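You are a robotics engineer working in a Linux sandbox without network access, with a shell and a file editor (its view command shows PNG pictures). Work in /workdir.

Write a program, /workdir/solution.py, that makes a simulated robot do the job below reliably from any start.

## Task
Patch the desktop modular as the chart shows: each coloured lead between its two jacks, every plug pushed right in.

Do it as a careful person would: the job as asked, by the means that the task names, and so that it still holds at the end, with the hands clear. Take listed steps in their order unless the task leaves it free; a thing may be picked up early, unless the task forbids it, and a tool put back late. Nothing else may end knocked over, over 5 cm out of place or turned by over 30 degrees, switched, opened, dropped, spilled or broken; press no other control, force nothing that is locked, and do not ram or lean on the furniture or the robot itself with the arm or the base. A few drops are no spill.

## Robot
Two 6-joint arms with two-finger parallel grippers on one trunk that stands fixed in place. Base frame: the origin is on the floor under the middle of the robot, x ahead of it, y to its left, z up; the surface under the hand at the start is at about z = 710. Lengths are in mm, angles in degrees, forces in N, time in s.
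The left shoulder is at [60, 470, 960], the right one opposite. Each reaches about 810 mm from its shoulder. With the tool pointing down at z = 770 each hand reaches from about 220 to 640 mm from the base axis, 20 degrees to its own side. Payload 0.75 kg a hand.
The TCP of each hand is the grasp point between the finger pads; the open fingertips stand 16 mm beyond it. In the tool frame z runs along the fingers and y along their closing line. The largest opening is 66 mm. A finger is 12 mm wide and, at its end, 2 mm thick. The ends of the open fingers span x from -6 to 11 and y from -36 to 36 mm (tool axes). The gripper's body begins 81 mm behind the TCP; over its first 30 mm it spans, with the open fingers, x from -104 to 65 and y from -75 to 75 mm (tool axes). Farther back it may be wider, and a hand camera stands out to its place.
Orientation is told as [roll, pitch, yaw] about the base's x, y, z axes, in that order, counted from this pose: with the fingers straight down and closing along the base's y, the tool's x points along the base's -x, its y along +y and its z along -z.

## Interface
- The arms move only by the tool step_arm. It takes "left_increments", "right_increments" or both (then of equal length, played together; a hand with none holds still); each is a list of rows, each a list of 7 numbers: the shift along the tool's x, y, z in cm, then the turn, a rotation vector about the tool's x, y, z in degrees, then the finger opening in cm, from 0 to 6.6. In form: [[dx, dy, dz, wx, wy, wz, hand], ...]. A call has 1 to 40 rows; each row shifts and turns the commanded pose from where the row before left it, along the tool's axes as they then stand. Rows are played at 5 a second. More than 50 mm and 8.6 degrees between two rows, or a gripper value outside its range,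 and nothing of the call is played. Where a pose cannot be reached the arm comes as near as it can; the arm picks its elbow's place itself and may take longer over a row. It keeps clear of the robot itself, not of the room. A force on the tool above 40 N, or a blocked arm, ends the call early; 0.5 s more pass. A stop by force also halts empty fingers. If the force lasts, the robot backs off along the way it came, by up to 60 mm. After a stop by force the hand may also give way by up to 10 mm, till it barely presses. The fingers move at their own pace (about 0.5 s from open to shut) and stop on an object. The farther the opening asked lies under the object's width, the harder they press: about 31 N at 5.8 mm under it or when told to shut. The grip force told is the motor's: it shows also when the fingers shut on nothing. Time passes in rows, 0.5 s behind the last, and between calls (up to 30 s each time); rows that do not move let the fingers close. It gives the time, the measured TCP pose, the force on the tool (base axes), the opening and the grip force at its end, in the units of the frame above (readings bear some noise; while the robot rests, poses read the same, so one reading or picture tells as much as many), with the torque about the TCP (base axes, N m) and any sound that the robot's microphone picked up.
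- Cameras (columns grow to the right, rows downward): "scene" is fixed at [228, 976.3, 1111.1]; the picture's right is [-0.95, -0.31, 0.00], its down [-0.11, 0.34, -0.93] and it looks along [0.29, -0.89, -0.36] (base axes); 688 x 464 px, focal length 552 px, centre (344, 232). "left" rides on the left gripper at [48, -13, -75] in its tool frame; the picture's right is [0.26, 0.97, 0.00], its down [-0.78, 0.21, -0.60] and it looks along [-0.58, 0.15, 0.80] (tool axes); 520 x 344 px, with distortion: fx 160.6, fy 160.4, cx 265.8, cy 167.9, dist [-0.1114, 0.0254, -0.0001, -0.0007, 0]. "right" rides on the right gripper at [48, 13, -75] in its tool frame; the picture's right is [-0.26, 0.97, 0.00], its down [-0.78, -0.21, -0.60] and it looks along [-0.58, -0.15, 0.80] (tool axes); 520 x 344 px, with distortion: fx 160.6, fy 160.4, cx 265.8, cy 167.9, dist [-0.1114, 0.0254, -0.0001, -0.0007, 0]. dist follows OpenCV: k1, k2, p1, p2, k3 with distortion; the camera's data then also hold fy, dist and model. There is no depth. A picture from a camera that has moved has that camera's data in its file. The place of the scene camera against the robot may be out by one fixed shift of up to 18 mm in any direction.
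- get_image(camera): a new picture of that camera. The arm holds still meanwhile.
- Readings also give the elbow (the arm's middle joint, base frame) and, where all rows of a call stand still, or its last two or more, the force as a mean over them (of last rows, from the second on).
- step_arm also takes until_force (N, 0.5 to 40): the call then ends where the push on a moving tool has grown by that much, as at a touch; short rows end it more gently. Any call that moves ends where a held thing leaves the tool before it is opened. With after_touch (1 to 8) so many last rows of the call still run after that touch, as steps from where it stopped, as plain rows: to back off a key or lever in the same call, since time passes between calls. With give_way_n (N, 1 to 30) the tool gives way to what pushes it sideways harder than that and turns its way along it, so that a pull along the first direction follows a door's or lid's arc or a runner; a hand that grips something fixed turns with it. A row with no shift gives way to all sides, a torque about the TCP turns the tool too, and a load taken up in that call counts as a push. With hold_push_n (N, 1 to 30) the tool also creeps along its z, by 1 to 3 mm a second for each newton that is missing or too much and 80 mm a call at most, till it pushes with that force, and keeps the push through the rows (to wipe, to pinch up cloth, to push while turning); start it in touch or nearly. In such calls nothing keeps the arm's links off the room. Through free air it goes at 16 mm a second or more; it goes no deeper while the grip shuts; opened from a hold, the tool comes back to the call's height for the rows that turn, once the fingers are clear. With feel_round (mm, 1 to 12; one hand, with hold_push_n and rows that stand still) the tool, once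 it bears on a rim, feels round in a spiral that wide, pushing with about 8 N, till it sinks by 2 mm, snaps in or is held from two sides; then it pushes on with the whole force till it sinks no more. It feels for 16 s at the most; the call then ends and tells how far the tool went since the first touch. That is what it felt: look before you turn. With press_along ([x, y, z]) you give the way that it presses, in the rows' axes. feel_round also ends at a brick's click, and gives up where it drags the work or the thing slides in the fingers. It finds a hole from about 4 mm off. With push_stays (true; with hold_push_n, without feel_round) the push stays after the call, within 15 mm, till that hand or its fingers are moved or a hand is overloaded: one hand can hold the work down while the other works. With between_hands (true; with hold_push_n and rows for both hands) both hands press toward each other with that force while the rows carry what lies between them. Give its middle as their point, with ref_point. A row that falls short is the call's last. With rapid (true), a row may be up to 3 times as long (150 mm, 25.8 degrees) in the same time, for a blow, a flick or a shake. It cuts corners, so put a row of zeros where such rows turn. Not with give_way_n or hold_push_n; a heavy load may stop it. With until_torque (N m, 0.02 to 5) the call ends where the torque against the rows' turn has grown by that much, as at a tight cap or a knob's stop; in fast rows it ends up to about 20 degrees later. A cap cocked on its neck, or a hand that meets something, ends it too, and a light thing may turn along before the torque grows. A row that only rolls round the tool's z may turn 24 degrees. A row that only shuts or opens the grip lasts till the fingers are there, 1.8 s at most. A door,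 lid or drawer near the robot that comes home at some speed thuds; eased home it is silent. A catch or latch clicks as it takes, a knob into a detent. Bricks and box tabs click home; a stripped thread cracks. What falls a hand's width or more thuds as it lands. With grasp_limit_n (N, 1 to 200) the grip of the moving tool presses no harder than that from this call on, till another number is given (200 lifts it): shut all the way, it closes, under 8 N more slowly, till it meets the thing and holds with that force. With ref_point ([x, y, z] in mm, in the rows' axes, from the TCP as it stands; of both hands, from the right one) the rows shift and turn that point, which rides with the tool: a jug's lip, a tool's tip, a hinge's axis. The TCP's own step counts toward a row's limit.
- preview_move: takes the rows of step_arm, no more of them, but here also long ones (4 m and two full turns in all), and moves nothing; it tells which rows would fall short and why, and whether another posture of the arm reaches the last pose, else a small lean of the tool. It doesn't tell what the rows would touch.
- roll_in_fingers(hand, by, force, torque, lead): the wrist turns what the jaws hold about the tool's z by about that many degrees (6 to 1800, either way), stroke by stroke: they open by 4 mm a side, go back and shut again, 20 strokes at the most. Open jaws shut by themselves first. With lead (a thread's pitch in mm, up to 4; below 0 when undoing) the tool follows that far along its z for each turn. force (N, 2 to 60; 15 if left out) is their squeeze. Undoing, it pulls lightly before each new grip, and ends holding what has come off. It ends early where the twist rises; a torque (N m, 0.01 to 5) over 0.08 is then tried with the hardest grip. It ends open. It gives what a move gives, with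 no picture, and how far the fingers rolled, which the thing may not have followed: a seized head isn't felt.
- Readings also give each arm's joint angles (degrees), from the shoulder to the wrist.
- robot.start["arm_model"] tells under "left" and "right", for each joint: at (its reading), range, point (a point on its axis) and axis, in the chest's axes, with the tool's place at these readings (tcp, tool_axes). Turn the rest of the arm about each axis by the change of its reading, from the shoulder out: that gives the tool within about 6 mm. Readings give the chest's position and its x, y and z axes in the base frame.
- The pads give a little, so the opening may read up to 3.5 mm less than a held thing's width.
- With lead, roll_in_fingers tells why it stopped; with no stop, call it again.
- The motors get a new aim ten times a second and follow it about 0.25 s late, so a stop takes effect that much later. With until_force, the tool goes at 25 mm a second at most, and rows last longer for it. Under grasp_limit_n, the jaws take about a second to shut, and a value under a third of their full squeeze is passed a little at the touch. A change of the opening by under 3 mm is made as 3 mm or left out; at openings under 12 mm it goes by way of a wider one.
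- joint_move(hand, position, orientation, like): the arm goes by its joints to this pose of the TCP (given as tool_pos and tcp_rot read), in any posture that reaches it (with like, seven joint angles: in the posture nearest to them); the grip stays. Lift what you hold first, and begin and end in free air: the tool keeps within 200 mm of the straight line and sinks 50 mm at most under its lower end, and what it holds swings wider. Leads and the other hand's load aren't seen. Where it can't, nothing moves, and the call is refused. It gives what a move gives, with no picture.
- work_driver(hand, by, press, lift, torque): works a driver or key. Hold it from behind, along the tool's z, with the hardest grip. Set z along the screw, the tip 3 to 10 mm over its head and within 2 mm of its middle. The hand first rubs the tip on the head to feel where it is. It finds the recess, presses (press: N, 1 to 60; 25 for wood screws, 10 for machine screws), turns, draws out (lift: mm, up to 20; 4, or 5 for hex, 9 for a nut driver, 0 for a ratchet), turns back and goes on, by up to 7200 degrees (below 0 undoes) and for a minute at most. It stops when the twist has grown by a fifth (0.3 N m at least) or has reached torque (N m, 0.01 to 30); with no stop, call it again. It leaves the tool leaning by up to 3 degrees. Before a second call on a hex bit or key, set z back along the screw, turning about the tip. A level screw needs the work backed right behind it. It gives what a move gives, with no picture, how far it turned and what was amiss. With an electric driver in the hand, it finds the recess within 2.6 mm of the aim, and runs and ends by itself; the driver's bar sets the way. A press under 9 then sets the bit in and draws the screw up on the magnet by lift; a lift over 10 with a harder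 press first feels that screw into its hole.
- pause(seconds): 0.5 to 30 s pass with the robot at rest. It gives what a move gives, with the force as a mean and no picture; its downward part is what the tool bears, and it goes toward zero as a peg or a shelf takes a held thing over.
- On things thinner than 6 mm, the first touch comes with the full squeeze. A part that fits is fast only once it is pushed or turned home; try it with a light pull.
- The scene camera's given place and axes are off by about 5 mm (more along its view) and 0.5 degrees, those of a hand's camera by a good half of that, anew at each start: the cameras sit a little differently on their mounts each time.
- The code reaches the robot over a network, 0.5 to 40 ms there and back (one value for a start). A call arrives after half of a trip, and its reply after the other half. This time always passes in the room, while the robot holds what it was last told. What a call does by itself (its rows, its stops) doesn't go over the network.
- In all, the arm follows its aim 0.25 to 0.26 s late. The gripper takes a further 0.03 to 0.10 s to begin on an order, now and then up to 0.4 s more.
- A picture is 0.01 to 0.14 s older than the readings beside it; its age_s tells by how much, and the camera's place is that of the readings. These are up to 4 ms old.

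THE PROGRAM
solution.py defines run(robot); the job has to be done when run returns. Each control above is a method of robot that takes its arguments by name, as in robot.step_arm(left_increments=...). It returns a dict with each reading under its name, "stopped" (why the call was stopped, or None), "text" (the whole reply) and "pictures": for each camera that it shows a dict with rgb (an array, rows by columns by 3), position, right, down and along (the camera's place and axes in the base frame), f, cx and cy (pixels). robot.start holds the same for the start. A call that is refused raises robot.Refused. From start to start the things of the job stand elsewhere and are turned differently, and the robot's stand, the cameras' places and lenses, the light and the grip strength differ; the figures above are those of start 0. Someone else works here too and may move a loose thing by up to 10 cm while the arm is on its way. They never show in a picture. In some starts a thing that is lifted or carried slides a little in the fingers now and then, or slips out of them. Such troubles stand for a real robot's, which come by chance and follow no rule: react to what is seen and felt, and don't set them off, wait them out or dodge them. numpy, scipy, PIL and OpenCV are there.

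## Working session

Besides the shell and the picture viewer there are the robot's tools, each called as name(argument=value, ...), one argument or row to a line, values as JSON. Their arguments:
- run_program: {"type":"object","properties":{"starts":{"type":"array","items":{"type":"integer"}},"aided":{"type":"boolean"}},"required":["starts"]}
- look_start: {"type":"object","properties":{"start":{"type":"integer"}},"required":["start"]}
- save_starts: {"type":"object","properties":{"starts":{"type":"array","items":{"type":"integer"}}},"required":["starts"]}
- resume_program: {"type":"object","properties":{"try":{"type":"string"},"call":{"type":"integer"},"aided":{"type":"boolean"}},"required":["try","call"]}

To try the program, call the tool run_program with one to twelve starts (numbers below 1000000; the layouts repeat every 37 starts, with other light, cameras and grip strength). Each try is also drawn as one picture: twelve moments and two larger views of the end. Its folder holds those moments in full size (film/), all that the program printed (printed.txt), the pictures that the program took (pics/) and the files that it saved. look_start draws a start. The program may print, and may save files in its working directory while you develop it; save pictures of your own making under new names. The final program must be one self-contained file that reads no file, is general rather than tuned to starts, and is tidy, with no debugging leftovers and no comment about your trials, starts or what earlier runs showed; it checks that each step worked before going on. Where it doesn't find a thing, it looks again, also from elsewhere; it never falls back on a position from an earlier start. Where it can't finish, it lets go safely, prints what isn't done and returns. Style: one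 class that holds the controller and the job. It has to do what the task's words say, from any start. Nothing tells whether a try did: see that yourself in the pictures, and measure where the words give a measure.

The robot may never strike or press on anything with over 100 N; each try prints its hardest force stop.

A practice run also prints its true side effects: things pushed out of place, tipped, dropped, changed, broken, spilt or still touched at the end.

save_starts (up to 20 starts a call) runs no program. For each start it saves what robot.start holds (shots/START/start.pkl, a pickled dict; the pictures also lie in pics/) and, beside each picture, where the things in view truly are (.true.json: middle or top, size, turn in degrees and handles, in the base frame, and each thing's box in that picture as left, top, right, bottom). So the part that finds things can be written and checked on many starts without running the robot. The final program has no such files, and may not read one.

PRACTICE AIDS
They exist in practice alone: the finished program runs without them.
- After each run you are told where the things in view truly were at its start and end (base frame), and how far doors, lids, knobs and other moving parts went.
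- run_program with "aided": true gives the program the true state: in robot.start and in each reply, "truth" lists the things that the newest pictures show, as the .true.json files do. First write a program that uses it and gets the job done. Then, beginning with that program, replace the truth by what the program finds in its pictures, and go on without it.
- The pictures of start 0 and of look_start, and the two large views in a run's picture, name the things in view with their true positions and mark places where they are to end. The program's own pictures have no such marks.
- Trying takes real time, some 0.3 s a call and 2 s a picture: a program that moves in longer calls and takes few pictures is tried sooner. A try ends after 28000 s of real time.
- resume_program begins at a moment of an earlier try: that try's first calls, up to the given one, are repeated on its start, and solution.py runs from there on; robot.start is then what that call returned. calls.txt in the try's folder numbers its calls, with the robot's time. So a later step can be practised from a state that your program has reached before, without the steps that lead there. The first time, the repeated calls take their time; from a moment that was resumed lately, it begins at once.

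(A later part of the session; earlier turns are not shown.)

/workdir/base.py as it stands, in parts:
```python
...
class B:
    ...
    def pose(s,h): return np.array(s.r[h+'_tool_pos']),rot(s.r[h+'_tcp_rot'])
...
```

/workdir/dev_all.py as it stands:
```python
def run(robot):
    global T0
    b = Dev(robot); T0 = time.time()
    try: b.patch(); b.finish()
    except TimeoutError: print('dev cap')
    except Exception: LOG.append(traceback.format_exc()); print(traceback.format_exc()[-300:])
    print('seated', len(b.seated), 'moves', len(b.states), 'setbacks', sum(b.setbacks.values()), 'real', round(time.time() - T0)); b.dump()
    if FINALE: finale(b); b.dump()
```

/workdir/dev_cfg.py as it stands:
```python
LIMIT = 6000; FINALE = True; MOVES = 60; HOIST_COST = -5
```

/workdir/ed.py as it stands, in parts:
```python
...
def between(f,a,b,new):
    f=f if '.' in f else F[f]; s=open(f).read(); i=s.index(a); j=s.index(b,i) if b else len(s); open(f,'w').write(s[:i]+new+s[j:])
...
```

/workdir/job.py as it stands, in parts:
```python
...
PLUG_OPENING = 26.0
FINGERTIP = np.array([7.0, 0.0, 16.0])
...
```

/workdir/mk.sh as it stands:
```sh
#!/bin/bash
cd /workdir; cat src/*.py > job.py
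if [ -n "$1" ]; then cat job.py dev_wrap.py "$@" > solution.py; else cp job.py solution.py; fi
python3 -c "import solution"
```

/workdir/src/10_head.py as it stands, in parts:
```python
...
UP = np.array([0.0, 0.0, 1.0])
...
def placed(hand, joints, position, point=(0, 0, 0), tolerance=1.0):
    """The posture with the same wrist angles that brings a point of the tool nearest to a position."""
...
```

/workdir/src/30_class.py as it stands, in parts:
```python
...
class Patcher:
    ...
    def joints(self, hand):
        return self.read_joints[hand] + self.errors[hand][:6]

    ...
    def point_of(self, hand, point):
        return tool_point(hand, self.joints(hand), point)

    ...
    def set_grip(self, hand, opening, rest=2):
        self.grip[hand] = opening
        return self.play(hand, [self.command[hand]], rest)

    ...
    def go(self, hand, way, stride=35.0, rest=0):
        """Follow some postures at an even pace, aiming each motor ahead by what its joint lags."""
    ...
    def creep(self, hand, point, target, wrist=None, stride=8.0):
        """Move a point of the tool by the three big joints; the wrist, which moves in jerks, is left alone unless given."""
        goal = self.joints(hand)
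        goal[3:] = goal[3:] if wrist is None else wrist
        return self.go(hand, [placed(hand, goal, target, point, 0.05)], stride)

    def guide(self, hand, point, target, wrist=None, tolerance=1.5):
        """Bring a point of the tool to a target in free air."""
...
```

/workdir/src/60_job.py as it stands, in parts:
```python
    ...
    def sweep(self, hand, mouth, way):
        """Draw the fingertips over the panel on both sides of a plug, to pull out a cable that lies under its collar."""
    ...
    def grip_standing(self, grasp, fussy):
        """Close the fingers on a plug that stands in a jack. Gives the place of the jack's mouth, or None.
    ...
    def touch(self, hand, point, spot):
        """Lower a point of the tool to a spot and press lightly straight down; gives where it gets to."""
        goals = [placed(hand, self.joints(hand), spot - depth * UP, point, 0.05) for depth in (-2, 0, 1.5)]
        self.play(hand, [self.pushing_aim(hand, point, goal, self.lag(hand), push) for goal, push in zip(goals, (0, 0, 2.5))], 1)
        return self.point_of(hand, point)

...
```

```bash
cd /workdir && sed -n 1,330p src/30_class.py
```

```text
class GiveUp(Exception):
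    """A step could not be done."""


class Patcher:
    """Controller of both arms, and the job."""

    def __init__(self, robot):
        self.robot = robot
        self.sounds = []
        self.halted = self.disturbed = False
        self.hardest_push = self.snag_twist = 0.0
        self.take(robot.start)
        self.command = {}
        self.lags = {hand: np.array([WEIGHT_LAG - FRICTION_LAG, WEIGHT_LAG + FRICTION_LAG]) for hand in HANDS}
        self.grip = {hand: WIDE_OPEN for hand in HANDS}
        self.errors = {hand: np.zeros(12) for hand in HANDS}
        self.panel = np.array([410.0, 0.0, DESK_Z + CASE_HEIGHT, 0.0])
        self.ring_views = []
        self.chart = None
        self.white = {}
        self.held = {hand: None for hand in HANDS}
        self.parked = set()
        self.snagged = set()
        self.wiring = {}
        self.in_work = None
        self.standing = {}
        self.depths = {}
        self.missed = collections.Counter()
        self.seen_home = collections.Counter()
        self.seated = set()
        self.last_seen = {}
        self.landed = {}
        self.failed_picks = collections.defaultdict(list)
        self.setbacks = collections.Counter()

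    # ---- Where the arms are

    def read_pose(self, hand):
        axes = Rotation.from_euler("xyz", self.reading[hand + "_tcp_rot"], degrees=True).as_matrix() @ TOOL_DOWN
        return np.array(self.reading[hand + "_tool_pos"], float), axes

    def take(self, reply):
        """Keep a reply. The joint angles are refined by the pose, which is read more finely."""
        self.reading = reply
        self.read_joints = {hand: posed(hand, np.delete(reply[hand + "_joint angles"], 2), *self.read_pose(hand))
                            for hand in HANDS}
        if reply.get("heard"):
            self.sounds.append(str(reply["heard"]))
            self.disturbed |= "pop" in self.sounds[-1]

    def joints(self, hand):
        return self.read_joints[hand] + self.errors[hand][:6]

    @staticmethod
    def corrected(hand, joints, offsets, position, axes):
        """A pose on the hand as read, moved to where the joint offsets put it."""
        read_tcp, read_axes = forward(hand, joints)
        true_tcp, true_axes = forward(hand, joints + offsets)
        change = true_axes @ read_axes.T
        return true_tcp + change @ (position - read_tcp), change @ axes

    def pose(self, hand):
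        return forward(hand, self.joints(hand))

    def point_of(self, hand, point):
        return tool_point(hand, self.joints(hand), point)

    def force(self, hand):
        return np.array(self.reading[hand + "_ft_force"], float)

    def opening(self, hand):
        return self.reading[hand + "_opening"]

    # ---- What stands in their way

    def to_panel(self, points):
        return (points - self.panel[:3]) @ about_z(self.panel[3])

    def from_panel(self, points):
        return points @ about_z(self.panel[3]).T + self.panel[:3]

    def jack_place(self, jack):
        return self.from_panel(JACK_PLACES[JACKS.index(jack)])

    def desk_z(self):
        return self.panel[2] - CASE_HEIGHT

    def chart_frame(self, x, y, yaw):
        return np.array([x, y, self.desk_z()]), about_z(yaw) @ about_y(CHART_LEAN - 90)

    def chart_distance(self, points):
        origin, axes = self.chart_frame(*(self.chart or (max(self.panel[0] + 140, 580), self.panel[1], 0)))
        spare = np.array([0, 0 if self.chart else 60, 0])
        return box_distance((points - origin) @ axes, CHART_LOW - spare, CHART_HIGH + spare)

    def room_distance(self, points, but=None):
        """Distance of each point from the furniture, the modular, the chart and the plugs in all jacks but one."""
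        local = self.to_panel(points)
        distances = [points[:, 2] - self.desk_z(), box_distance(points, STAND_LOW, STAND_HIGH), self.chart_distance(points),
                     box_distance(local, CASE_LOW, CASE_HIGH), post_distance(local, KNOB_PLACES, 13, 20),
                     self.plug_distance(points, but)]
        return np.min(distances, axis=0)

    def plug_distance(self, points, but=None, radius=BARREL_RADIUS, rise=0.0):
        """Distance of each point from the plugs in the jacks, or from a wider space for their cables."""
        jacks = [jack for jack in self.standing if jack != but]
        if not jacks:
            return np.full(len(points), 1000.0)
        heights = [PLUG_TIP - PLUG_BACK - self.depth_in(jack) + rise for jack in jacks]
        return post_distance(self.to_panel(points), JACK_PLACES[[JACKS.index(jack) for jack in jacks]], radius, heights)

    def depth_in(self, jack):
        return HOME if jack in self.seated else self.depths[jack]

    def clearance(self, hand, joints):
        """How far a hand and what it holds are from everything else."""
        tcp, axes = forward(hand, joints)
        hold = self.held[hand]
        load = [hold.centre + PLUG_POINTS[:, None] * hold.axis] if hold else []
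        points = np.concatenate([finger_points(self.grip[hand]), BODY_POINTS] + load)
        return self.room_distance(points @ axes.T + tcp).min()

    # ---- Moving

    def play(self, hand, poses, rest=0):
        """Move the commanded pose through some poses, a row for each; tell whether it went all the way."""
        self.parked.discard(hand)
        rows, (position, axes) = [], self.command[hand]
        for end in poses + poses[-1:] * rest:
            count = int(rows_needed((position, axes), end, 48, 8.2)) + 1
            twist = turn_vector(axes.T @ end[1]) / count
            for _ in range(count):
                rows.append(np.array([*(axes.T @ (end[0] - position) / count / 10), *twist, self.grip[hand] / 10]).tolist())
                axes = axes @ turn(twist)
            position, axes = end
        for first in range(0, len(rows), 40):
            self.take(self.robot.step_arm(**{hand + "_increments": rows[first:first + 40]}))
            self.halted = bool(self.reading["stopped"])
            if self.halted or "out of reach" in self.reading["text"]:
                self.renew_command(hand)
                return False
        self.command[hand] = poses[-1]
        return True

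    def renew_command(self, hand):
        """Make an arm hold where it is, so that its commanded pose is known."""
        if not self.swing_to(hand, self.joints(hand)):
            self.command[hand] = forward(hand, self.read_joints[hand] + self.lags[hand].mean(0))

    def set_grip(self, hand, opening, rest=2):
        self.grip[hand] = opening
        return self.play(hand, [self.command[hand]], rest)

    def lag(self, hand):
        return posed(hand, self.read_joints[hand], *self.command[hand]) - self.read_joints[hand]

    def strain(self, hand):
        """How far something holds the tool off its aim, beyond what weight and friction account for."""
        joints, lag = self.read_joints[hand], self.lag(hand)
        excess = lag - np.clip(lag, WEIGHT_LAG - FRICTION_LAG, WEIGHT_LAG + FRICTION_LAG)
        return length(forward(hand, joints + excess)[0] - forward(hand, joints)[0])

    def go(self, hand, way, stride=35.0, rest=0):
        """Follow some postures at an even pace, aiming each motor ahead by what its joint lags."""
        way = paced(hand, [self.joints(hand), *way], stride) - self.errors[hand][:6]
        lag, aims = self.lag(hand), []
        for joints, change in zip(way[1:], np.diff(way, axis=0)):
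            lag = np.where(np.abs(change) * (len(way) - 1) < 0.06, lag, np.choose(change > 0, self.lags[hand]))
            aims.append(forward(hand, joints + lag))
        return self.play(hand, aims, rest)

    def learn_lags(self, hand, before):
        """After a move through free air, note how far the three big joints lag when they turn down or up."""
        now, lags = self.read_joints[hand], self.lags[hand]
        lag, moved = self.lag(hand), np.abs(now - before) > 0.1
        up = np.where(moved, now > before, lag > lags.mean(0))
        miss = (lag - np.choose(up, lags)) * (moved | (lag < lags[0]) | (lag > lags[1])) * (np.arange(6) < 3)
        middle = np.clip(lags.mean(0) + 0.45 * miss, WEIGHT_LAG - 0.5 - FRICTION_LAG, WEIGHT_LAG + 0.5 + FRICTION_LAG)
        half = np.clip((lags[1] - lags[0]) / 2 + np.where(up, 0.1, -0.1) * miss, 0.7 * FRICTION_LAG, 1.3 * FRICTION_LAG)
        self.lags[hand] = np.array([middle - half, middle + half])

    def shift(self, hand, *changes, stride=15.0, rest=0):
        """Move the tool in straight lines without turning it."""
        way, (position, axes) = [self.joints(hand)], self.pose(hand)
        for change in changes:
            count = int(length(change) / 15) + 1
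            for _ in range(count):
                position = position + change / count
                way.append(posed(hand, way[-1], position, axes))
        return self.go(hand, way[1:], stride, rest)

    def relax(self, hand):
        """Stop pressing on anything."""
        return self.play(hand, [forward(hand, self.read_joints[hand] + self.lags[hand].mean(0))])

    def creep(self, hand, point, target, wrist=None, stride=8.0):
        """Move a point of the tool by the three big joints; the wrist, which moves in jerks, is left alone unless given."""
        goal = self.joints(hand)
        goal[3:] = goal[3:] if wrist is None else wrist
        return self.go(hand, [placed(hand, goal, target, point, 0.05)], stride)

    def guide(self, hand, point, target, wrist=None, tolerance=1.5):
        """Bring a point of the tool to a target in free air."""
        for attempt in range(4):
            before = self.read_joints[hand]
            moved = self.creep(hand, point, target, None if attempt else wrist)
            if not moved or length(self.force(hand)) > 28 or self.strain(hand) > 16:
                self.relax(hand)
                return False
            self.learn_lags(hand, before)
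            miss = length((target - self.point_of(hand, point)) * [1, 1, 0.5])
            if miss < tolerance:
                break
        return miss < tolerance + 3

    def lower(self, hand, point, aim, depths, lag):
        """Lower a point of the tool through some depths below an aim until it lags; gives the depth that it reached."""
        for depth in depths:
            now = self.point_of(hand, point)
            spot = aim if now[2] > aim[2] + 1 else now
            moved = self.creep(hand, point, np.array([*spot[:2], aim[2] - depth]), stride=3)
            reached = aim[2] - self.point_of(hand, point)[2]
            if not moved or depth - reached > lag:
                break
        return reached

    def pushing_aim(self, hand, point, goal, idle, down, side=(0, 0, 0)):
        """The command with which a point of the tool, at a nearby posture, pushes down (or up) and to a side with given forces.

        A deeper aim alone would push outward as well. The joints that need not move keep their idle lag.
        """
        lead = lead_per_newton(hand, goal, point)
        sense = np.clip((goal - self.joints(hand) + lead @ side) / 0.1, -1, 1)
        sense[1] = np.copysign(1, down)
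        lag = idle + np.abs(sense) * (np.choose(sense > 0, self.lags[hand]) - idle)
        return forward(hand, goal - self.errors[hand][:6] + lag + lead @ (side - down * UP))

    def wrist_for(self, hand, point, target, axes):
        """The wrist angles that the arm needs to have the tool's axes so when a point of it is at a target."""
        return posed(hand, self.joints(hand), target - axes @ point, axes)[3:]

    def swing_to(self, hand, joints):
        """Go to a nearby posture by the joints."""
        joints = joints - self.errors[hand][:6] + self.lags[hand].mean(0)
        position, axes = forward(hand, joints)
        with warnings.catch_warnings():
            warnings.simplefilter("ignore")
            angles = Rotation.from_matrix(axes @ TOOL_DOWN).as_euler("xyz", degrees=True)
        try:
            self.take(self.robot.joint_move(hand=hand, position=position.tolist(), orientation=angles.tolist(),
                                            like=np.insert(joints, 2, 0).tolist()))
        except self.robot.Refused:
            return False
        self.command[hand] = self.read_pose(hand) if self.reading["stopped"] else (position, axes)
        return not self.reading["stopped"]

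    def way_over(self, hand, start, goal, level, back):
        """Postures that take the TCP up to a level, straight across as the wrist turns evenly, and down."""
        ends = [forward(hand, joints)[0] for joints in (start, goal)]
        tops = [end + max(level - end[2], 0) * UP for end in ends]
        count = int(max(2, np.ceil(np.abs((goal - start) / [7, 7, 7, 14, 10, 18]).max())))
        return [placed(hand, start + (goal - start) * share,
                       tops[0] + (tops[1] - tops[0]) * share - [back * np.sin(np.pi * share), 0, 0])
                for share in np.linspace(0, 1, count + 1)]

    def follow(self, hand, way):
        """Follow some postures through free air. Where a cable may catch, go in stretches, and turn back if one does."""
        stride = 25 if self.held[hand] else 35
        way = paced(hand, [self.joints(hand), *way], stride / 3)
        places = np.array([forward(hand, joints)[0] for joints in way])
        from_plugs = self.plug_distance(places[:1])[0] < 120
        done = 0
        while done < len(way) - 1:
            wary = self.standing and (self.held[hand] or from_plugs and length(places[done] - places[0]) < 250)
            beyond = np.nonzero(length(places[done:-3] - places[done]) > 80)[0]
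            end = done + beyond[0] if wary and len(beyond) else len(way) - 1
            went = self.go(hand, way[done + 1:end + 1], stride, rest=2 * (end == len(way) - 1))
            if self.halted or wary and self.strain(hand) > 16:
                self.snagged.add(hand)
                self.disturbed = True
                self.snag_twist = np.array(self.reading[hand + "_ft_torque"]) @ self.pose(hand)[1][:, 2]
                self.go(hand, way[np.abs(way - self.joints(hand)).sum(1).argmin()::-1], stride)
                return False
            if not went:
                return False
            done = end
        return True

    def travel(self, hand, goal, margin=45.0):
        """Go to a posture through free air, by the lowest way that keeps a margin. A snagged plug is not carried far."""
        for attempt in range(3):
            start = self.joints(hand)
            if hand in self.snagged and self.held[hand] and length(forward(hand, goal)[0] - self.pose(hand)[0]) > 60:
                return False
            ways = [self.way_over(hand, start, goal, level, back)
                    for level, back in ((0, 0), (860, 0), (900, 0), (900, 50), (940, 0), (950, 70), (1000, 40), (1060, 80))]
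            rooms = [min(margin + 20 * attempt, *(self.clearance(hand, joints) for joints in way)) for way in ways]
            if max(rooms) < 10:
                return False
            went = self.follow(hand, ways[int(np.argmax(rooms))] + [goal])
            if went and (np.abs(self.joints(hand) - goal).max() < 8 or self.swing_to(hand, goal)):
                return True
            if hand in self.snagged and not self.held[hand]:
                self.shake_off(hand, np.copysign(75, self.snag_twist) * (-1) ** attempt)
        return False

    def shake_off(self, hand, roll):
        """Roll an empty hand so that a cable which hangs on it slides off, and draw it back."""
        start = self.joints(hand)
        tcp, axes = forward(hand, start)
        for share, rise in itertools.product((1, 0.7, 0.4), (0, 25, 50)):
            rolled = placed(hand, start + [0, 0, 0, 0, 0, -share * roll * SIDE[hand]], tcp + rise * UP)
            back = [placed(hand, rolled, tcp + rise * UP + step * unit(UP - axes[:, 2])) for step in (40, 80, 120)]
            way = [(start + rolled) / 2, rolled, *back]
            if abs(rolled[5]) < 172 and min(self.clearance(hand, joints) for joints in way) > 12:
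                if self.follow(hand, way[:2]):
                    self.follow(hand, back)
                break
        self.snagged.discard(hand)

    # ---- Looking

    def place_camera(self, view, errors):
        tcp, axes = view.tool = self.corrected(view.hand, view.joints, errors[:6], *view.read_tool)
        view.position, view.axes = tcp + axes @ (view.mount[0] + errors[6:9]), axes @ view.mount[1] @ turn(errors[9:])

    def picture(self, hand):
        """A picture from a hand's camera, with its true place and the part that the fingers leave free."""
```

```bash
cd /workdir && sed -n 1,95p src/10_head.py; grep -n "FINGERTIP\|SWEEP_SIDES\|ROCKING\|HOIST" src/*.py | head -30; cat dev_wrap.py
```

```text
"""Patch a desktop modular as its chart shows, with two arms and their hand cameras.

Lengths are in mm, angles in degrees, forces in N, all in the robot's base frame.
A pose is a pair (position, matrix whose columns are the axes).
A jack is a pair (column from the left, row from the back).
"""
import collections
import functools
import itertools
import warnings
from types import SimpleNamespace

import cv2
import numpy as np
from scipy import ndimage
from scipy.optimize import least_squares
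from scipy.spatial.transform import Rotation

HANDS = ("left", "right")
SIDE = {"left": 1, "right": -1}
OTHER = {"left": "right", "right": "left"}
UP = np.array([0.0, 0.0, 1.0])

# The arms. The left one is the mirror image of the right one.
SHOULDER = np.array([60.0, -470.0, 960.0])
UPPER_ARM = np.array([59.55, 0.0, 300.0])
FOREARM, HAND_LENGTH = 300.0, 199.7
JOINT_RANGE = np.array([[-175, 175], [-104, 70], [2, 178], [-175, 175], [-105, 126], [-175, 175]], float)
MIRROR = np.diag([1.0, -1.0, 1.0])
FLANGE = np.array([[0.0, 0.0, 1.0], [0.0, 1.0, 0.0], [-1.0, 0.0, 0.0]])
TOOL_DOWN = np.diag([-1.0, 1.0, -1.0])
WIDE_OPEN = 66.0
# How far a motor's aim has to lead its joint to bear the weight, and how much more to overcome friction.
WEIGHT_LAG = np.array([0.0, -1.15, -0.4, 0.0, 0.0, 0.0])
FRICTION_LAG = np.array([0.15, 0.88, 0.38, 0.24, 0.26, 0.15])
# The motors act like springs, in N m for each degree that a joint lags.
STIFFNESS = np.array([1.0, 4.8, 4.2, 1.3, 1.9, 1.0])
# Likely size of an arm's errors: six joint offsets, then the shift and the turn of its camera.
ERROR_SIZE = np.array([1.2, 1.0, 1.0, 2.5, 2.0, 2.5, 3, 3, 4, 0.3, 0.3, 0.3])

# The modular, in its own frame: the origin lies on the panel amid the jacks.
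JACKS = [(column, row) for column in range(6) for row in range(3)]
JACK_PLACES = np.array([[(1 - row) * 42.0, (2.5 - column) * 62.0, 0.0] for column, row in JACKS])
KNOB_PLACES = np.array([[90.0, (2.5 - column) * 62.0, 0.0] for column in range(6)])
BEFORE_JACKS = KNOB_PLACES * [0, 1, 1] - [84, 0, 0]
CASE_LOW, CASE_HIGH = np.array([-72.0, -202.0, -60.0]), np.array([127.0, 202.0, 3.0])
PANEL_LOW, PANEL_HIGH = np.array([-70.0, -187.0]), np.array([124.0, 187.0])
CASE_HEIGHT = 34.0
DESK_Z = 710.0
STAND_LOW, STAND_HIGH = np.array([-400.0, -750.0, 0.0]), np.array([200.0, 750.0, 835.0])
DESK_LOW, DESK_HIGH = np.array([270.0, -700.0]), np.array([810.0, 700.0])


def turn(vector):
    """Matrix of a rotation vector."""
    return cv2.Rodrigues(np.radians(np.asarray(vector, float)))[0]


def turn_vector(matrix):
    return Rotation.from_matrix(matrix).as_rotvec(degrees=True)


def about_x(angle):
    return turn([angle, 0, 0])


def about_y(angle):
    return turn([0, angle, 0])


def about_z(angle):
    return turn([0, 0, angle])


def unit(vector):
    vector = np.asarray(vector, float)
    return vector / np.maximum(np.linalg.norm(vector, axis=-1, keepdims=True), 1e-9)


def length(vector):
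    return np.linalg.norm(vector, axis=-1)


def heading(vector):
    return np.degrees(np.arctan2(vector[1], vector[0]))


def wrap(angle):
    return (angle + 180) % 360 - 180


def swing(start, end):
    """The smallest rotation that takes one direction to another."""
    axis = np.cross(unit(start), unit(end))
    return turn(unit(axis) * np.degrees(np.arctan2(length(axis), unit(start) @ unit(end))))
src/20_vision.py:18:FINGERTIP = np.array([7.0, 0.0, 16.0])
src/20_vision.py:25:HOIST_WAY = np.array([[80, 0, 500], [75, 0, 420], [10, 5, 340], [-80, 15, 260], [-160, 20, 190]], float)
src/20_vision.py:27:SWEEP_SIDES = (160, 225, 125, 190)
src/20_vision.py:30:HOIST_COST = 0.5
src/20_vision.py:154:ROCKING = np.linspace(5, 0.5, 14)[:, None] * direction(50.0 * np.arange(14), 0.0)
src/50_plan.py:33:        favourite, leeway = (SWEEP_SIDES[(self.setbacks["push", jack] - 1) // 2 % 4], 90) if sweep else (180, 900)
src/50_plan.py:40:            positions += [place - axes @ FINGERTIP + sweep * reach * outward for reach in (15, -23) if sweep]
src/50_plan.py:256:            choices = [(some, None, HOIST_COST) for some in grasps]
src/60_job.py:105:        if self.guide(hand, FINGERTIP, start + 18 * UP, tolerance=2.0):
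src/60_job.py:107:            self.go(hand, [placed(hand, self.joints(hand), spot, FINGERTIP, 0.1)
src/60_job.py:185:            sides = ROCKING if stuck and push > 7 and sunk > 4.5 else []
src/60_job.py:234:            top, *way = [placed(hand, middle, place + offset * [1, SIDE[hand], 1]) for offset in HOIST_WAY]


# ---------------- dev wrapper
import pickle, time, traceback, copy, resource
T0 = time.time(); LIMIT = 2700; MOVES = 45
np.set_printoptions(suppress=True, linewidth=250, precision=1)
LOG = []
class Spy:
    def __init__(s, robot): s.r = robot; s.n = 0; s.start = robot.start; s.Refused = robot.Refused; s.truth = None; s.calls = []
    def __getattr__(s, name):
        def f(**kw):
            try: out = getattr(s.r, name)(**kw)
            except s.Refused as e: LOG.append(f'{s.n}    REFUSED {name} {np.array(kw.get("position", 0))} {np.array(kw.get("like", 0))} {str(e)[:160]}'); raise
            s.n += 1
            if name == 'get_image': s.truth = out.get('truth')
            else:
                s.calls.append((s.n, name, {k: v for k, v in out.items() if k not in ('pictures', 'truth', 'text')}))
                if out['stopped'] or 'out of reach' in out['text']: LOG.append(f'{s.n}    STOP {name} {str(out["stopped"] or out["text"][out["text"].index("out of reach"):].split(chr(10))[0])[:200]!r}')
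                if out.get('heard'): LOG.append(f'{s.n}    heard {out["heard"]}')
            return out
        return f
def brief(x):
    if isinstance(x, (float, np.floating)): return f'{x:.2f}'
    if isinstance(x, np.ndarray): return str(x) if x.ndim < 2 else 'R'
    if isinstance(x, SimpleNamespace):
        if hasattr(x, 'focal'): return f'view{x.n}'
        if hasattr(x, 'hoist'): return f'{brief(x.grasp)} to {x.jack}{" HOIST" if x.hoist else ""}'
        if hasattr(x, 'hold'): return f'grasp({x.hand} tilt {x.hold.values[0]:.0f} {x.jack or (x.lean, brief(x.plug))} m {x.merit:.1f})'
        if hasattr(x, 'edges'): return f'hold({x.values} p {x.paint:.2f} m {getattr(x, "metal", 9):.2f} e {x.edges:.2f})'
        if hasattr(x, 'parts'): return f'plug({x.centre.round()} yaw {x.values[3]:.0f} pitch {x.values[4]:.0f} s {x.score:.2f})'
        return 'ns'
    if isinstance(x, (list, tuple)) and not all(isinstance(y, int) for y in x): return '(' + ', '.join(map(brief, x)) + ')'
    return str(x)
class Dev(Patcher):
    def __init__(s, robot):
        s.views = []; s.tag = ''; s.states = {}
        super().__init__(Spy(robot))
    def picture(s, hand):
        v = super().picture(hand); v.n = s.robot.n; v.truth = s.robot.truth; v.tag = s.tag; v.open = s.opening(hand); v.hold = s.held[hand]; v.standing = dict(s.standing); v.seated = set(s.seated); s.views.append(v)
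        for old in s.views[-9:-8]:
            keep = any(old is r for r in s.ring_views)
            for k in ('cues', 'contrasts') + (() if keep else ('rgb', 'free')): vars(old).pop(k, None)
        return v
    def play(s, hand, poses, rest=0):
        r = super().play(hand, poses, rest)
        if s.robot.calls: s.robot.calls[-1] += ((hand, posed(hand, s.read_joints[hand], *s.command[hand]) - s.read_joints[hand], s.lags[hand].copy(), s.tag),)
        return r
    def plan_move(s, colour):
        s.states[s.robot.n] = copy.deepcopy({k: v for k, v in vars(s).items() if k not in ('robot', 'views', 'states', 'ring_views', 'reading', 'read_joints', 'aim')})
        LOG.append(f'{s.robot.n} ==== {colour}  t {time.time() - T0:.0f} cpu {time.process_time():.0f} rss {resource.getrusage(0).ru_maxrss // 1000}'); s.dump(False)
        if time.time() - T0 > LIMIT or len(s.states) > MOVES: raise TimeoutError('dev cap')
        return super().plan_move(colour)
    def dump(s, full=True):
        open('log.txt', 'w').write('\n'.join(LOG) + '\n')
        if not full: return
        V = [{k: x for k, x in vars(v).items() if k in ('hand','joints','read_tool','focal','centre','distortion','mount','position','axes','tool','n','truth','tag','open','jacks','pixels','colour','hold','standing','seated','mouth')} for v in s.views]
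        pickle.dump(dict(views=V, panel=s.panel, errors=s.errors, chart=s.chart, white=s.white, calls=s.robot.calls, states=s.states), open('log.pkl', 'wb'))
def trace(name, only_false=False, show=lambda s, a: ''):
    inner = getattr(Dev, name, None)
    if inner is None: return
    def f(s, *a, **k):
        old = s.tag
        if not only_false: s.tag = name
        r = inner(s, *a, **k); s.tag = old
        if not (only_false and r): LOG.append(f'{s.robot.n}  {name} {show(s, a)} -> {brief(r)}')
        return r
    setattr(Dev, name, f)
def tr(s, a):
    if a and len(a) == 3 and s.robot.truth and isinstance(a[1], tuple): return str(a[1]) + str([(t['centre'][2], t.get('tilt')) for t in s.robot.truth if t['name'].endswith('plug') and length((s.jack_place(a[1]) - t['centre'])[:2]) < 20]).replace('.0', '')
    c = s.views[-1].colour if s.views and hasattr(s.views[-1], 'colour') else '?'
    return str([(t['centre'], t.get('tilt')) for t in s.robot.truth if t['name'] == c + ' patch plug']).replace('.0', '') if s.robot.truth else ''
for n in ('take_loose', 'take_standing', 'grip_standing', 'read_chart', 'clear_mouth', 'lead_order', 'inspect'): trace(n)
trace('lay_down', show=lambda s, a: brief(s.last_seen[a[1]]))
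trace('survey', show=lambda s, a: {k: [p[:2].round().tolist() for p in v] for k, v in s.last_seen.items()})
for n in ('find_plugs', 'measure_standing'): trace(n, show=tr)
trace('plan_move'); trace('enter_jack', show=lambda s, a: f'{a[1]} q {s.joints(a[0]).round()}')
trace('calibrate', show=lambda s, a: f'{s.panel} {s.errors[a[0]]} {len(s.ring_views)}')
trace('close_on', show=lambda s, a: f'{s.opening(a[0])} ' + (f'tilt {s.held[a[0]].values[0]:.1f} pad {s.held[a[0]].pad}' if s.held[a[0]] else ''))
trace('measure_hold', show=lambda s, a: f'open {s.opening(a[0])}')
def local(s, h, d): return d @ about_z(heading(s.pose(h)[1][:, 2]))
trace('lower', show=lambda s, a: f'at {local(s, a[0], s.point_of(a[0], a[1]) - getattr(s, "aim", a[2]) if s.held[a[0]] else s.point_of(a[0], a[1]) - a[2])} F {s.force(a[0])}')
_fh = Dev.find_hole
def fh(s, hand, aim):
    s.aim = aim; v = s.views[-1]; LOG.append(f'{s.robot.n}  ring {len(getattr(v, "jacks", []))} {aim - min((s.jack_place(j) for j in JACKS), key=lambda p: length(p - aim))}')
    r = _fh(s, hand, aim); del s.aim; return r
Dev.find_hole = fh
trace('sight_jack_', show=lambda s, a: f'{len(a[0].jacks)} off {brief(s.ring_offset(a[0], a[1]))} #')
trace('ring_offset_', show=lambda s, a: f'{len(a[0].jacks)}')
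_slide, _play = Dev.slide, Dev.play
def play(s, hand, poses, rest=0):
    r = _play(s, hand, poses, rest)
    if s.tag == 'slide':
        h = s.held[hand]; d = local(s, hand, s.point_of(hand, h.centre + h.axis * ((h.pad - h.centre) @ h.axis)) - s.mouth)
        s.steps.append(f'{s.mouth[2] - s.point_of(hand, s.tip_of(hand))[2]:.0f}{"~" if len(poses) > 1 else ":"}{s.down:.0f}({d[0]:.1f},{d[1]:.1f})')
    return r
_pa = Dev.pushing_aim
def pa(s, hand, point, goal, idle, down, side=(0, 0, 0)): s.down = down; return _pa(s, hand, point, goal, idle, down, side)
def slide(s, hand, mouth, depth, limit):
    s.mouth, s.steps, old, s.tag = mouth, [], s.tag, 'slide'; r = _slide(s, hand, mouth, depth, limit); s.tag = old
    LOG.append(f'{s.robot.n}  slide {depth:.0f} ' + ' '.join(s.steps) + (' SNAP' if s.heard("snap") else '' if r > -99 else ' ASTRAY')); return r
Dev.play, Dev.slide, Dev.pushing_aim = play, slide, pa
_touch = Dev.touch
def touch(s, hand, point, spot):
    r = _touch(s, hand, point, spot); LOG.append(f'{s.robot.n}  T {local(s, hand, r - getattr(s, "aim", spot))}'); return r
Dev.touch = touch
trace('is_caught', show=lambda s, a: '%.1f/%.1f' % s.wiggle); trace('hoist', show=lambda s, a: brief(s.last_seen.get(a[1])) + str(s.snagged or '')); trace('follow', True, lambda s, a: f'{a[0]} at {s.pose(a[0])[0].round()} snag {s.snagged} open {s.opening(a[0])}'); trace('deliver'); trace('forget', show=lambda s, a: a[0])
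_strain = Dev.strain
def strain(s, hand):
    r = _strain(s, hand)
    if r > 12: LOG.append(f'{s.robot.n}  strain {r:.0f} F {s.force(hand).round()}')
    return r
Dev.strain = strain
trace('sweep', show=lambda s, a: f'{a[2] @ s.pose(a[0])[1][:, 2] > 0} hd {heading(a[2]):.0f} end {local(s, a[0], s.point_of(a[0], FINGERTIP) - a[1])}'); trace('shows_plug')
trace('refind_panel', show=lambda s, a: f'{s.panel}'); trace('inspect_hold'); trace('hover', True)
trace('travel', True, lambda s, a: f'{a[0]} {s.joints(a[0]).round()} to {a[1].round()}')
trace('swing_to', show=lambda s, a: f'{a[0]} to {a[1].round()}')
trace('guide', True, lambda s, a: f'miss {a[2] - s.point_of(a[0], a[1])} F {s.force(a[0])} q {s.joints(a[0]).round()}')
def finale(b):
    if b.robot.truth is None: return
    T = {}
    try:
        for h in HANDS:
            for eye, y in (((-120, 90, 280), 40), ((-170, 130, 190), 90), ((-170, 20, 190), 30), ((-10, 100, 230), 90), ((-60, 280, 190), 100)):
                b.tag = 'end'; v = b.look(h, b.from_panel(np.array(eye) * [1, SIDE[h], 1]), b.from_panel(np.array([0, y*SIDE[h], 0])))
                for t in (v.truth if v else []):
                    if t['name'].endswith('plug'): T[t['name'], round(t['centre'][0]/15), round(t['centre'][1]/15)] = t
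            b.park(h)
        ok = set()
        for t in T.values():
            j = min(JACKS, key=lambda j: length(b.jack_place(j) - t['centre'])); c = t['name'].split()[0]
            if j in b.wiring.get(c, []) and t['centre'][2] <= 755 and t['tilt'] < 6: ok.add(j)
            else: LOG.append(f'BAD {c} {j} {t["centre"]} {t["tilt"]}')
        print('TRUE OK', len(ok), 'of 12'); LOG.append(f'TRUE OK {len(ok)} believed {len(b.seated)}')
    except Exception: LOG.append(traceback.format_exc())
```

```bash
cd /workdir && sed -n 1,60p src/20_vision.py; cat dev_x.py; cat t_sw.py; ls runs/033_start45
```

```text
# The chart leans back on its stand and draws the panel at full size. In its own frame
# x runs up the sheet from the desk, y to the left and z out of the sheet.
CHART_LEAN = 30.0
CHART_DOTS = np.concatenate([JACK_PLACES, KNOB_PLACES * [0.955, 1, 1]]) * 0.99 + [140, 0, 0]
CHART_LOW, CHART_HIGH = np.array([0.0, -211.0, -200.0]), np.array([304.0, 211.0, 0.0])

# Colours as (log red - log green, log blue - log green) against white.
COLOURS = {"yellow": (0.12, -0.64), "orange": (0.49, -0.45), "red": (0.66, -0.12),
           "purple": (0.27, 0.46), "blue": (-0.24, 0.36), "green": (-0.36, -0.35)}
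WOOD = np.array([0.26, -0.38])

# A plug, along its axis from its middle toward its tip.
PLUG_BACK, BARREL_BACK, BARREL_MIDDLE, PLUG_TIP = -41.0, -29.0, -13.5, 40.0
BARREL_RADIUS = 7.0
GRIP_AT = -19.0
PLUG_OPENING = 26.0
FINGERTIP = np.array([7.0, 0.0, 16.0])
PLUG_POINTS = np.arange(-40, 41, 10.0)
# How deep the tip is in a jack when the plug just stands in it, and when it is home.
STANDING, HOME = 12.0, 30.0
# How far apart a lead's plugs may be, and how near its loose end is dragged when the other end goes to a jack.
LEAD_SPAN, LEAD_DRAG = 275.0, 210.0
# The way of a hand that sets a hanging lead down, from the place where its free end is to land.
HOIST_WAY = np.array([[80, 0, 500], [75, 0, 420], [10, 5, 340], [-80, 15, 260], [-160, 20, 190]], float)
# From where the fingers come, in turn, to sweep a cable from under a plug.
SWEEP_SIDES = (160, 225, 125, 190)
# The merit of a grasp or an approach with nothing in its way.
FULL_MERIT = 1.6
HOIST_COST = 0.5


def tint(rgb):
    logs = np.log(rgb + 10)
    return np.stack([logs[..., 0] - logs[..., 1], logs[..., 2] - logs[..., 1]], -1)


def colour_map(tints, colour, wood=None):
    """From 0 to 1, how much tints are a lead's colour rather than another's, grey or wood."""
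    wanted = np.array(COLOURS[colour])
    rivals = [np.array(value) for name, value in COLOURS.items() if name != colour] + [np.zeros(2)]
    ramps = [1.2 * ((tints - rival) @ (wanted - rival)) / np.sum((wanted - rival) ** 2) for rival in rivals]
    for rival in () if wood is None else (wood, 1.4 * wood):
        gap = max(length(wanted - rival), 0.15)
        ramps.append(((tints - rival) @ unit(wanted - rival) - 0.015) / (gap * np.clip(2 * gap, 0.55, 0.85)))
    return np.clip(np.min(ramps, axis=0), 0, 1).astype(np.float32)


def plug_template():
    """Sample points on and beside a plug, as (along, across, toward the camera), and their groups."""
    def on(along, radius, across):
        return [(s, x * radius, radius * np.sqrt(1 - x * x)) for s in along for x in across]

    def beside(along, across):
        return [(s, x * side, 0) for s in along for x in across for side in (-1, 1)]

    barrel, shaft = np.linspace(-27.5, 0.5, 8), np.linspace(15, 38, 6)
    groups = {"barrel": on(barrel, 7, (-0.8, -0.4, 0, 0.4, 0.8)), "by barrel": beside(barrel, (8.5, 11)),
              "relief": on((-39, -36, -33, -31), 4, (-0.5, 0, 0.5)), "by relief": beside((-39, -36), (6.5, 9)),
              "cable": on((-44, -48, -52), 2.5, (-0.4, 0.4)), "by cable": beside((-46, -51), (5.5,)),
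LIMIT = 1500; MOVES = 7
def run(robot):
    global T0
    b = Dev(robot); T0 = time.time()
    sp, hoist = Dev.showing_postures, Dev.hoist
    def only20(s, hand, colour):
        for P in sp(s, hand, colour):
            if (forward(hand, P[0])[1] @ s.held[hand].axis)[2] > 0.2: yield P
    def h2(s, hand, colour):
        hoist(s, hand, colour)
    Dev.showing_postures = only20
    tl = Dev.take_loose
    def tl2(s, grasp, colour):
        r = tl(s, grasp, colour)
        if r and s.jacks_with(colour): s.inspect_hold(grasp.hand, colour)
        return r
    Dev.take_loose = tl2
    Dev.shows_plug = lambda s, v, j: False
    Dev.push_grasps = lambda s, jack: list(s.jack_grasps(jack, -1 if s.seated else 1))
    try:
        for hand in HANDS: b.renew_command(hand)
        for hand in HANDS: b.calibrate(hand)
        b.wiring = b.read_chart(); b.survey()
        order = b.lead_order(); c = next((c for c in order[:2] if c in ('purple', 'yellow')), order[0])
        b.patch_lead(c)
    except TimeoutError: print('dev cap')
    except Exception: LOG.append(traceback.format_exc()); print(traceback.format_exc()[-300:])
    print('seated', len(b.seated), 'moves', len(b.states), 'real', round(time.time() - T0)); b.dump()
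from dl import *
for run in ('032_start37','032_start39','032_start44','032_start60'):
    b,V=load(run); st=b.log['states']; st=st[sorted(st)[-1]]; vars(b).update(st); b.setbacks.clear()
    b.standing={j:c for c in b.wiring for j in b.wiring[c]}; b.depths={j:26 for j in b.standing}; b.seated=set(b.standing)
    print(run,b.panel.round())
    for j in sorted(b.standing):
        print('  ',j,' | '.join(' '.join(f"{g.hand[0]}{g.hold.values[0]:.0f}@{heading(-g.axes[:,2])%360:.0f}:{g.merit:.1f}" for g in sorted(b.jack_grasps(j,sw),key=lambda g:-g.merit)[:3]) for sw in (0,1,-1)))
calls.txt
film.png
log.pkl
log.txt
printed.txt
solution.py
```

```bash
cd /workdir && python3 - <<'EOF'
from ed import *
between('job', '    def sweep(self, hand, mouth, way):', '    def grip_standing(', '''    def sweep(self, hand, mouth, way):
        """Draw the fingertips over the panel on both sides of a plug, to pull out a cable that lies under its collar."""
        start = mouth - 15 * way
        if self.guide(hand, FINGERTIP, start + 18 * UP, tolerance=2.0):
            self.set_grip(hand, 20.0)
            if way @ self.pose(hand)[1][:, 2] < 0:
                self.go(hand, [placed(hand, self.joints(hand), start + reach * way - 5 * UP, FINGERTIP, 0.1)
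                               for reach in (0, 15, 38)], stride=4)
            elif self.guide(hand, FINGERTIP, start + 6 * UP):
                self.skim(hand, start + np.clip(self.touch(hand, FINGERTIP, start)[2] - start[2], -3, 1.5) * UP, way, 34)
            self.creep(hand, FINGERTIP, self.point_of(hand, FINGERTIP) + 22 * UP)
            self.set_grip(hand, PLUG_OPENING)

    def skim(self, hand, start, way, distance):
        """Push the fingertips forward just above a surface. They would dig in if they touched it, so they go in short steps."""
        for _ in range(10):
            offset = self.point_of(hand, FINGERTIP) - start
            reach = offset @ way + 6 * (offset[2] > 0.4)
            if offset @ way > distance or not self.creep(hand, FINGERTIP, start + reach * way + 1.7 * UP, stride=4):
                break

''')
EOF
sed -n '/def sweep/,/def grip_standing/p' src/60_job.py | tail -5; cat ed.py; cat lg.py
```

```text
            reach = offset @ way + 6 * (offset[2] > 0.4)
            if offset @ way > distance or not self.creep(hand, FINGERTIP, start + reach * way + 1.7 * UP, stride=4):
                break

    def grip_standing(self, grasp, fussy):
def sub(f,a,b,n=1):
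    f=f if '.' in f else F[f]; s=open(f).read(); assert s.count(a)>=1,(f,a); open(f,'w').write(s.replace(a,b) if n==0 else s.replace(a,b,n))
def between(f,a,b,new):
    f=f if '.' in f else F[f]; s=open(f).read(); i=s.index(a); j=s.index(b,i) if b else len(s); open(f,'w').write(s[:i]+new+s[j:])
F={'head':'src/10_head.py','vis':'src/20_vision.py','cls':'src/30_class.py','plugs':'src/40_plugs.py','plan':'src/50_plan.py','job':'src/60_job.py'}
import sys,re
run=sys.argv[1]; lo,hi=(int(sys.argv[2]),int(sys.argv[3])) if len(sys.argv)>3 else (0,1e9); FULL=len(sys.argv)>4
num=lambda s:[float(x) for x in re.findall(r'-?\d+\.?\d*(?:e-?\d+)?',s)]
out=[]
for l in open(f'runs/{run}/log.txt').read().split('\n'):
    m=re.match(r'(\d+) +(\S+) *(.*)',l)
    if not m:
        if l.strip(): out.append('\n'+l[:200])
        continue
    n,k,r=int(m[1]),m[2],m[3]
    if not lo<=n<=hi: continue
    pre,_,res=r.rpartition('->'); res=res.strip(); t=None
    if k=='====': t=f'\n{n} {r.split()[0][:3]}:'
    elif k=='plan_move':
        g=re.match(r'grasp\((\w)\w+ tilt (\S+) (.*) m (\S+)\) to (.*)',res)
        if not g: t='NO MOVE'
        else:
            v=num(g[3]); src=f'{v[0]:.0f}{v[1]:.0f}' if len(v)==2 else f'[{v[2]:.0f},{v[3]:.0f}'+(f',{v[4]:.0f}' if v[4]>722 else '')+f' y{(v[5]+180)%360-180:.0f}'+(f' r{v[0]:.0f}' if v[0] else '')+']'
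            t=f'{g[1].upper()}{g[2]} {src} m{g[4]}>'+re.sub(r'[(), ]','',g[5])
    elif k=='find_plugs': t=('notfound'+re.sub(r'[ ]','',pre)) if res=='()' else (f'F{re.sub(" ","",pre)}' if FULL else None)
    elif k=='measure_hold':
        v=num(res); t=f'C{v[0]:.0f},{v[1]:.0f}'+('' if v[-3]>.5 and v[-2]>.55 and v[-1]>.6 else f'(p{v[-3]:.1f} m{v[-2]:.1f} e{v[-1]:.1f})')
    elif k=='measure_standing':
        v=num(res); z=num(pre)[2:]; t=f'M{v[0]:.0f}@{v[1]:.1f}'+(f'/{784-z[0]:.0f}'+(f't{z[1]:.0f}' if z[1]>4 else '') if z else '')
    elif k=='close_on': w=float(res); t=None if 11.2<w<13 else f'width{w:.1f}'
    elif k=='T': v=num(r); t=f'T({v[0]:.1f},{v[1]:.1f},{v[2]:.1f})' if FULL else f'T{v[2]:.0f}'
    elif k=='slide':
        st=r.split(); tail=[x for x in st if x in('SNAP','ASTRAY')]; d=st[0]; st=[x if FULL else re.sub(r'\(.*','',x) for x in st[1:] if x not in tail]
        if FULL: t=f's{d} '+' '.join(st+tail)
        elif d in('37','4'): t=('push' if d=='37' else 'pull')+(st[-1] if st else '-')+''.join(tail)
        elif st: t='s'+st[-1]+''.join(tail)
    elif k=='is_caught': t=f'W{pre.strip()}'+('' if res=='True' else 'FALSE')
    elif k=='STOP': t='OOR' if 'out of reach' in r else 'FORCE' if 'passed its limit' in r else 'STOP:'+r[35:90]
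    elif k=='heard': t=None if 'snap' in r else 'heard '+r
    elif k in('take_loose','take_standing'): t=None if res=='True' else k+'FAIL'
    elif k=='grip_standing': t='gripFAIL' if res=='None' else None
    elif k=='enter_jack': t='enterFAIL' if res=='None' else None
    elif k=='deliver': t='' if res=='None' else '='+re.sub(r'[(), ]','',res)
    elif k=='hoist': t='hoist'+str([round(x) for x in num(pre)[:2]]).replace(' ','')+(' SNAG' if '{' in pre else '')
    elif k=='lay_down': t='LAY'+str([round(x) for x in num(pre)[:3]]).replace(' ','')
    elif k=='guide': v=num(pre); t=f'guideFAIL({v[0]:.0f},{v[1]:.0f},{v[2]:.0f})'
    elif k=='follow': t='SNAG'+str([round(x) for x in num(pre)[:3]]).replace(' ','') if '{' in pre else None
    elif k=='lower': t='L'+str(num(pre)[:3]).replace(' ','') if FULL else None
    elif k=='ring': t='R'+r.replace('  ',' ') if FULL else None
    elif k=='calibrate': t='P'+str([round(x) for x in num(pre)[:4]]).replace(' ','') if lo==0 and not out else None
    elif k in('survey','read_chart','lead_order','swing_to'): t=None
    elif k in('clear_mouth','inspect_hold','hover','travel','inspect'): t=k+('FAIL' if k in('hover','travel') else '')
    elif k=='sweep': t='SWEEP'+('+' if 'True' in pre else '-')+pre.split('hd')[1].replace('  ',' ').replace(' end ','').strip()
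    elif k=='shows_plug': t='seen' if res=='True' else 'unseen'
    elif k=='strain': t='strain'+r.split()[0]
    elif k=='refind_panel': t='refind'+str([round(x) for x in num(pre)[:4]]).replace(' ','')+res[0]
    else: t=k+' '+r[:100]
    if t: out.append(t)
print(re.sub(r'(T-?\d+)( T-?\d+)+',lambda m:'T'+m[0].replace(' T',',')[1:],' '.join(out)))
```

```bash
cd /workdir && ./mk.sh dev_cfg.py dev_all.py
```

```text
(no output)
```

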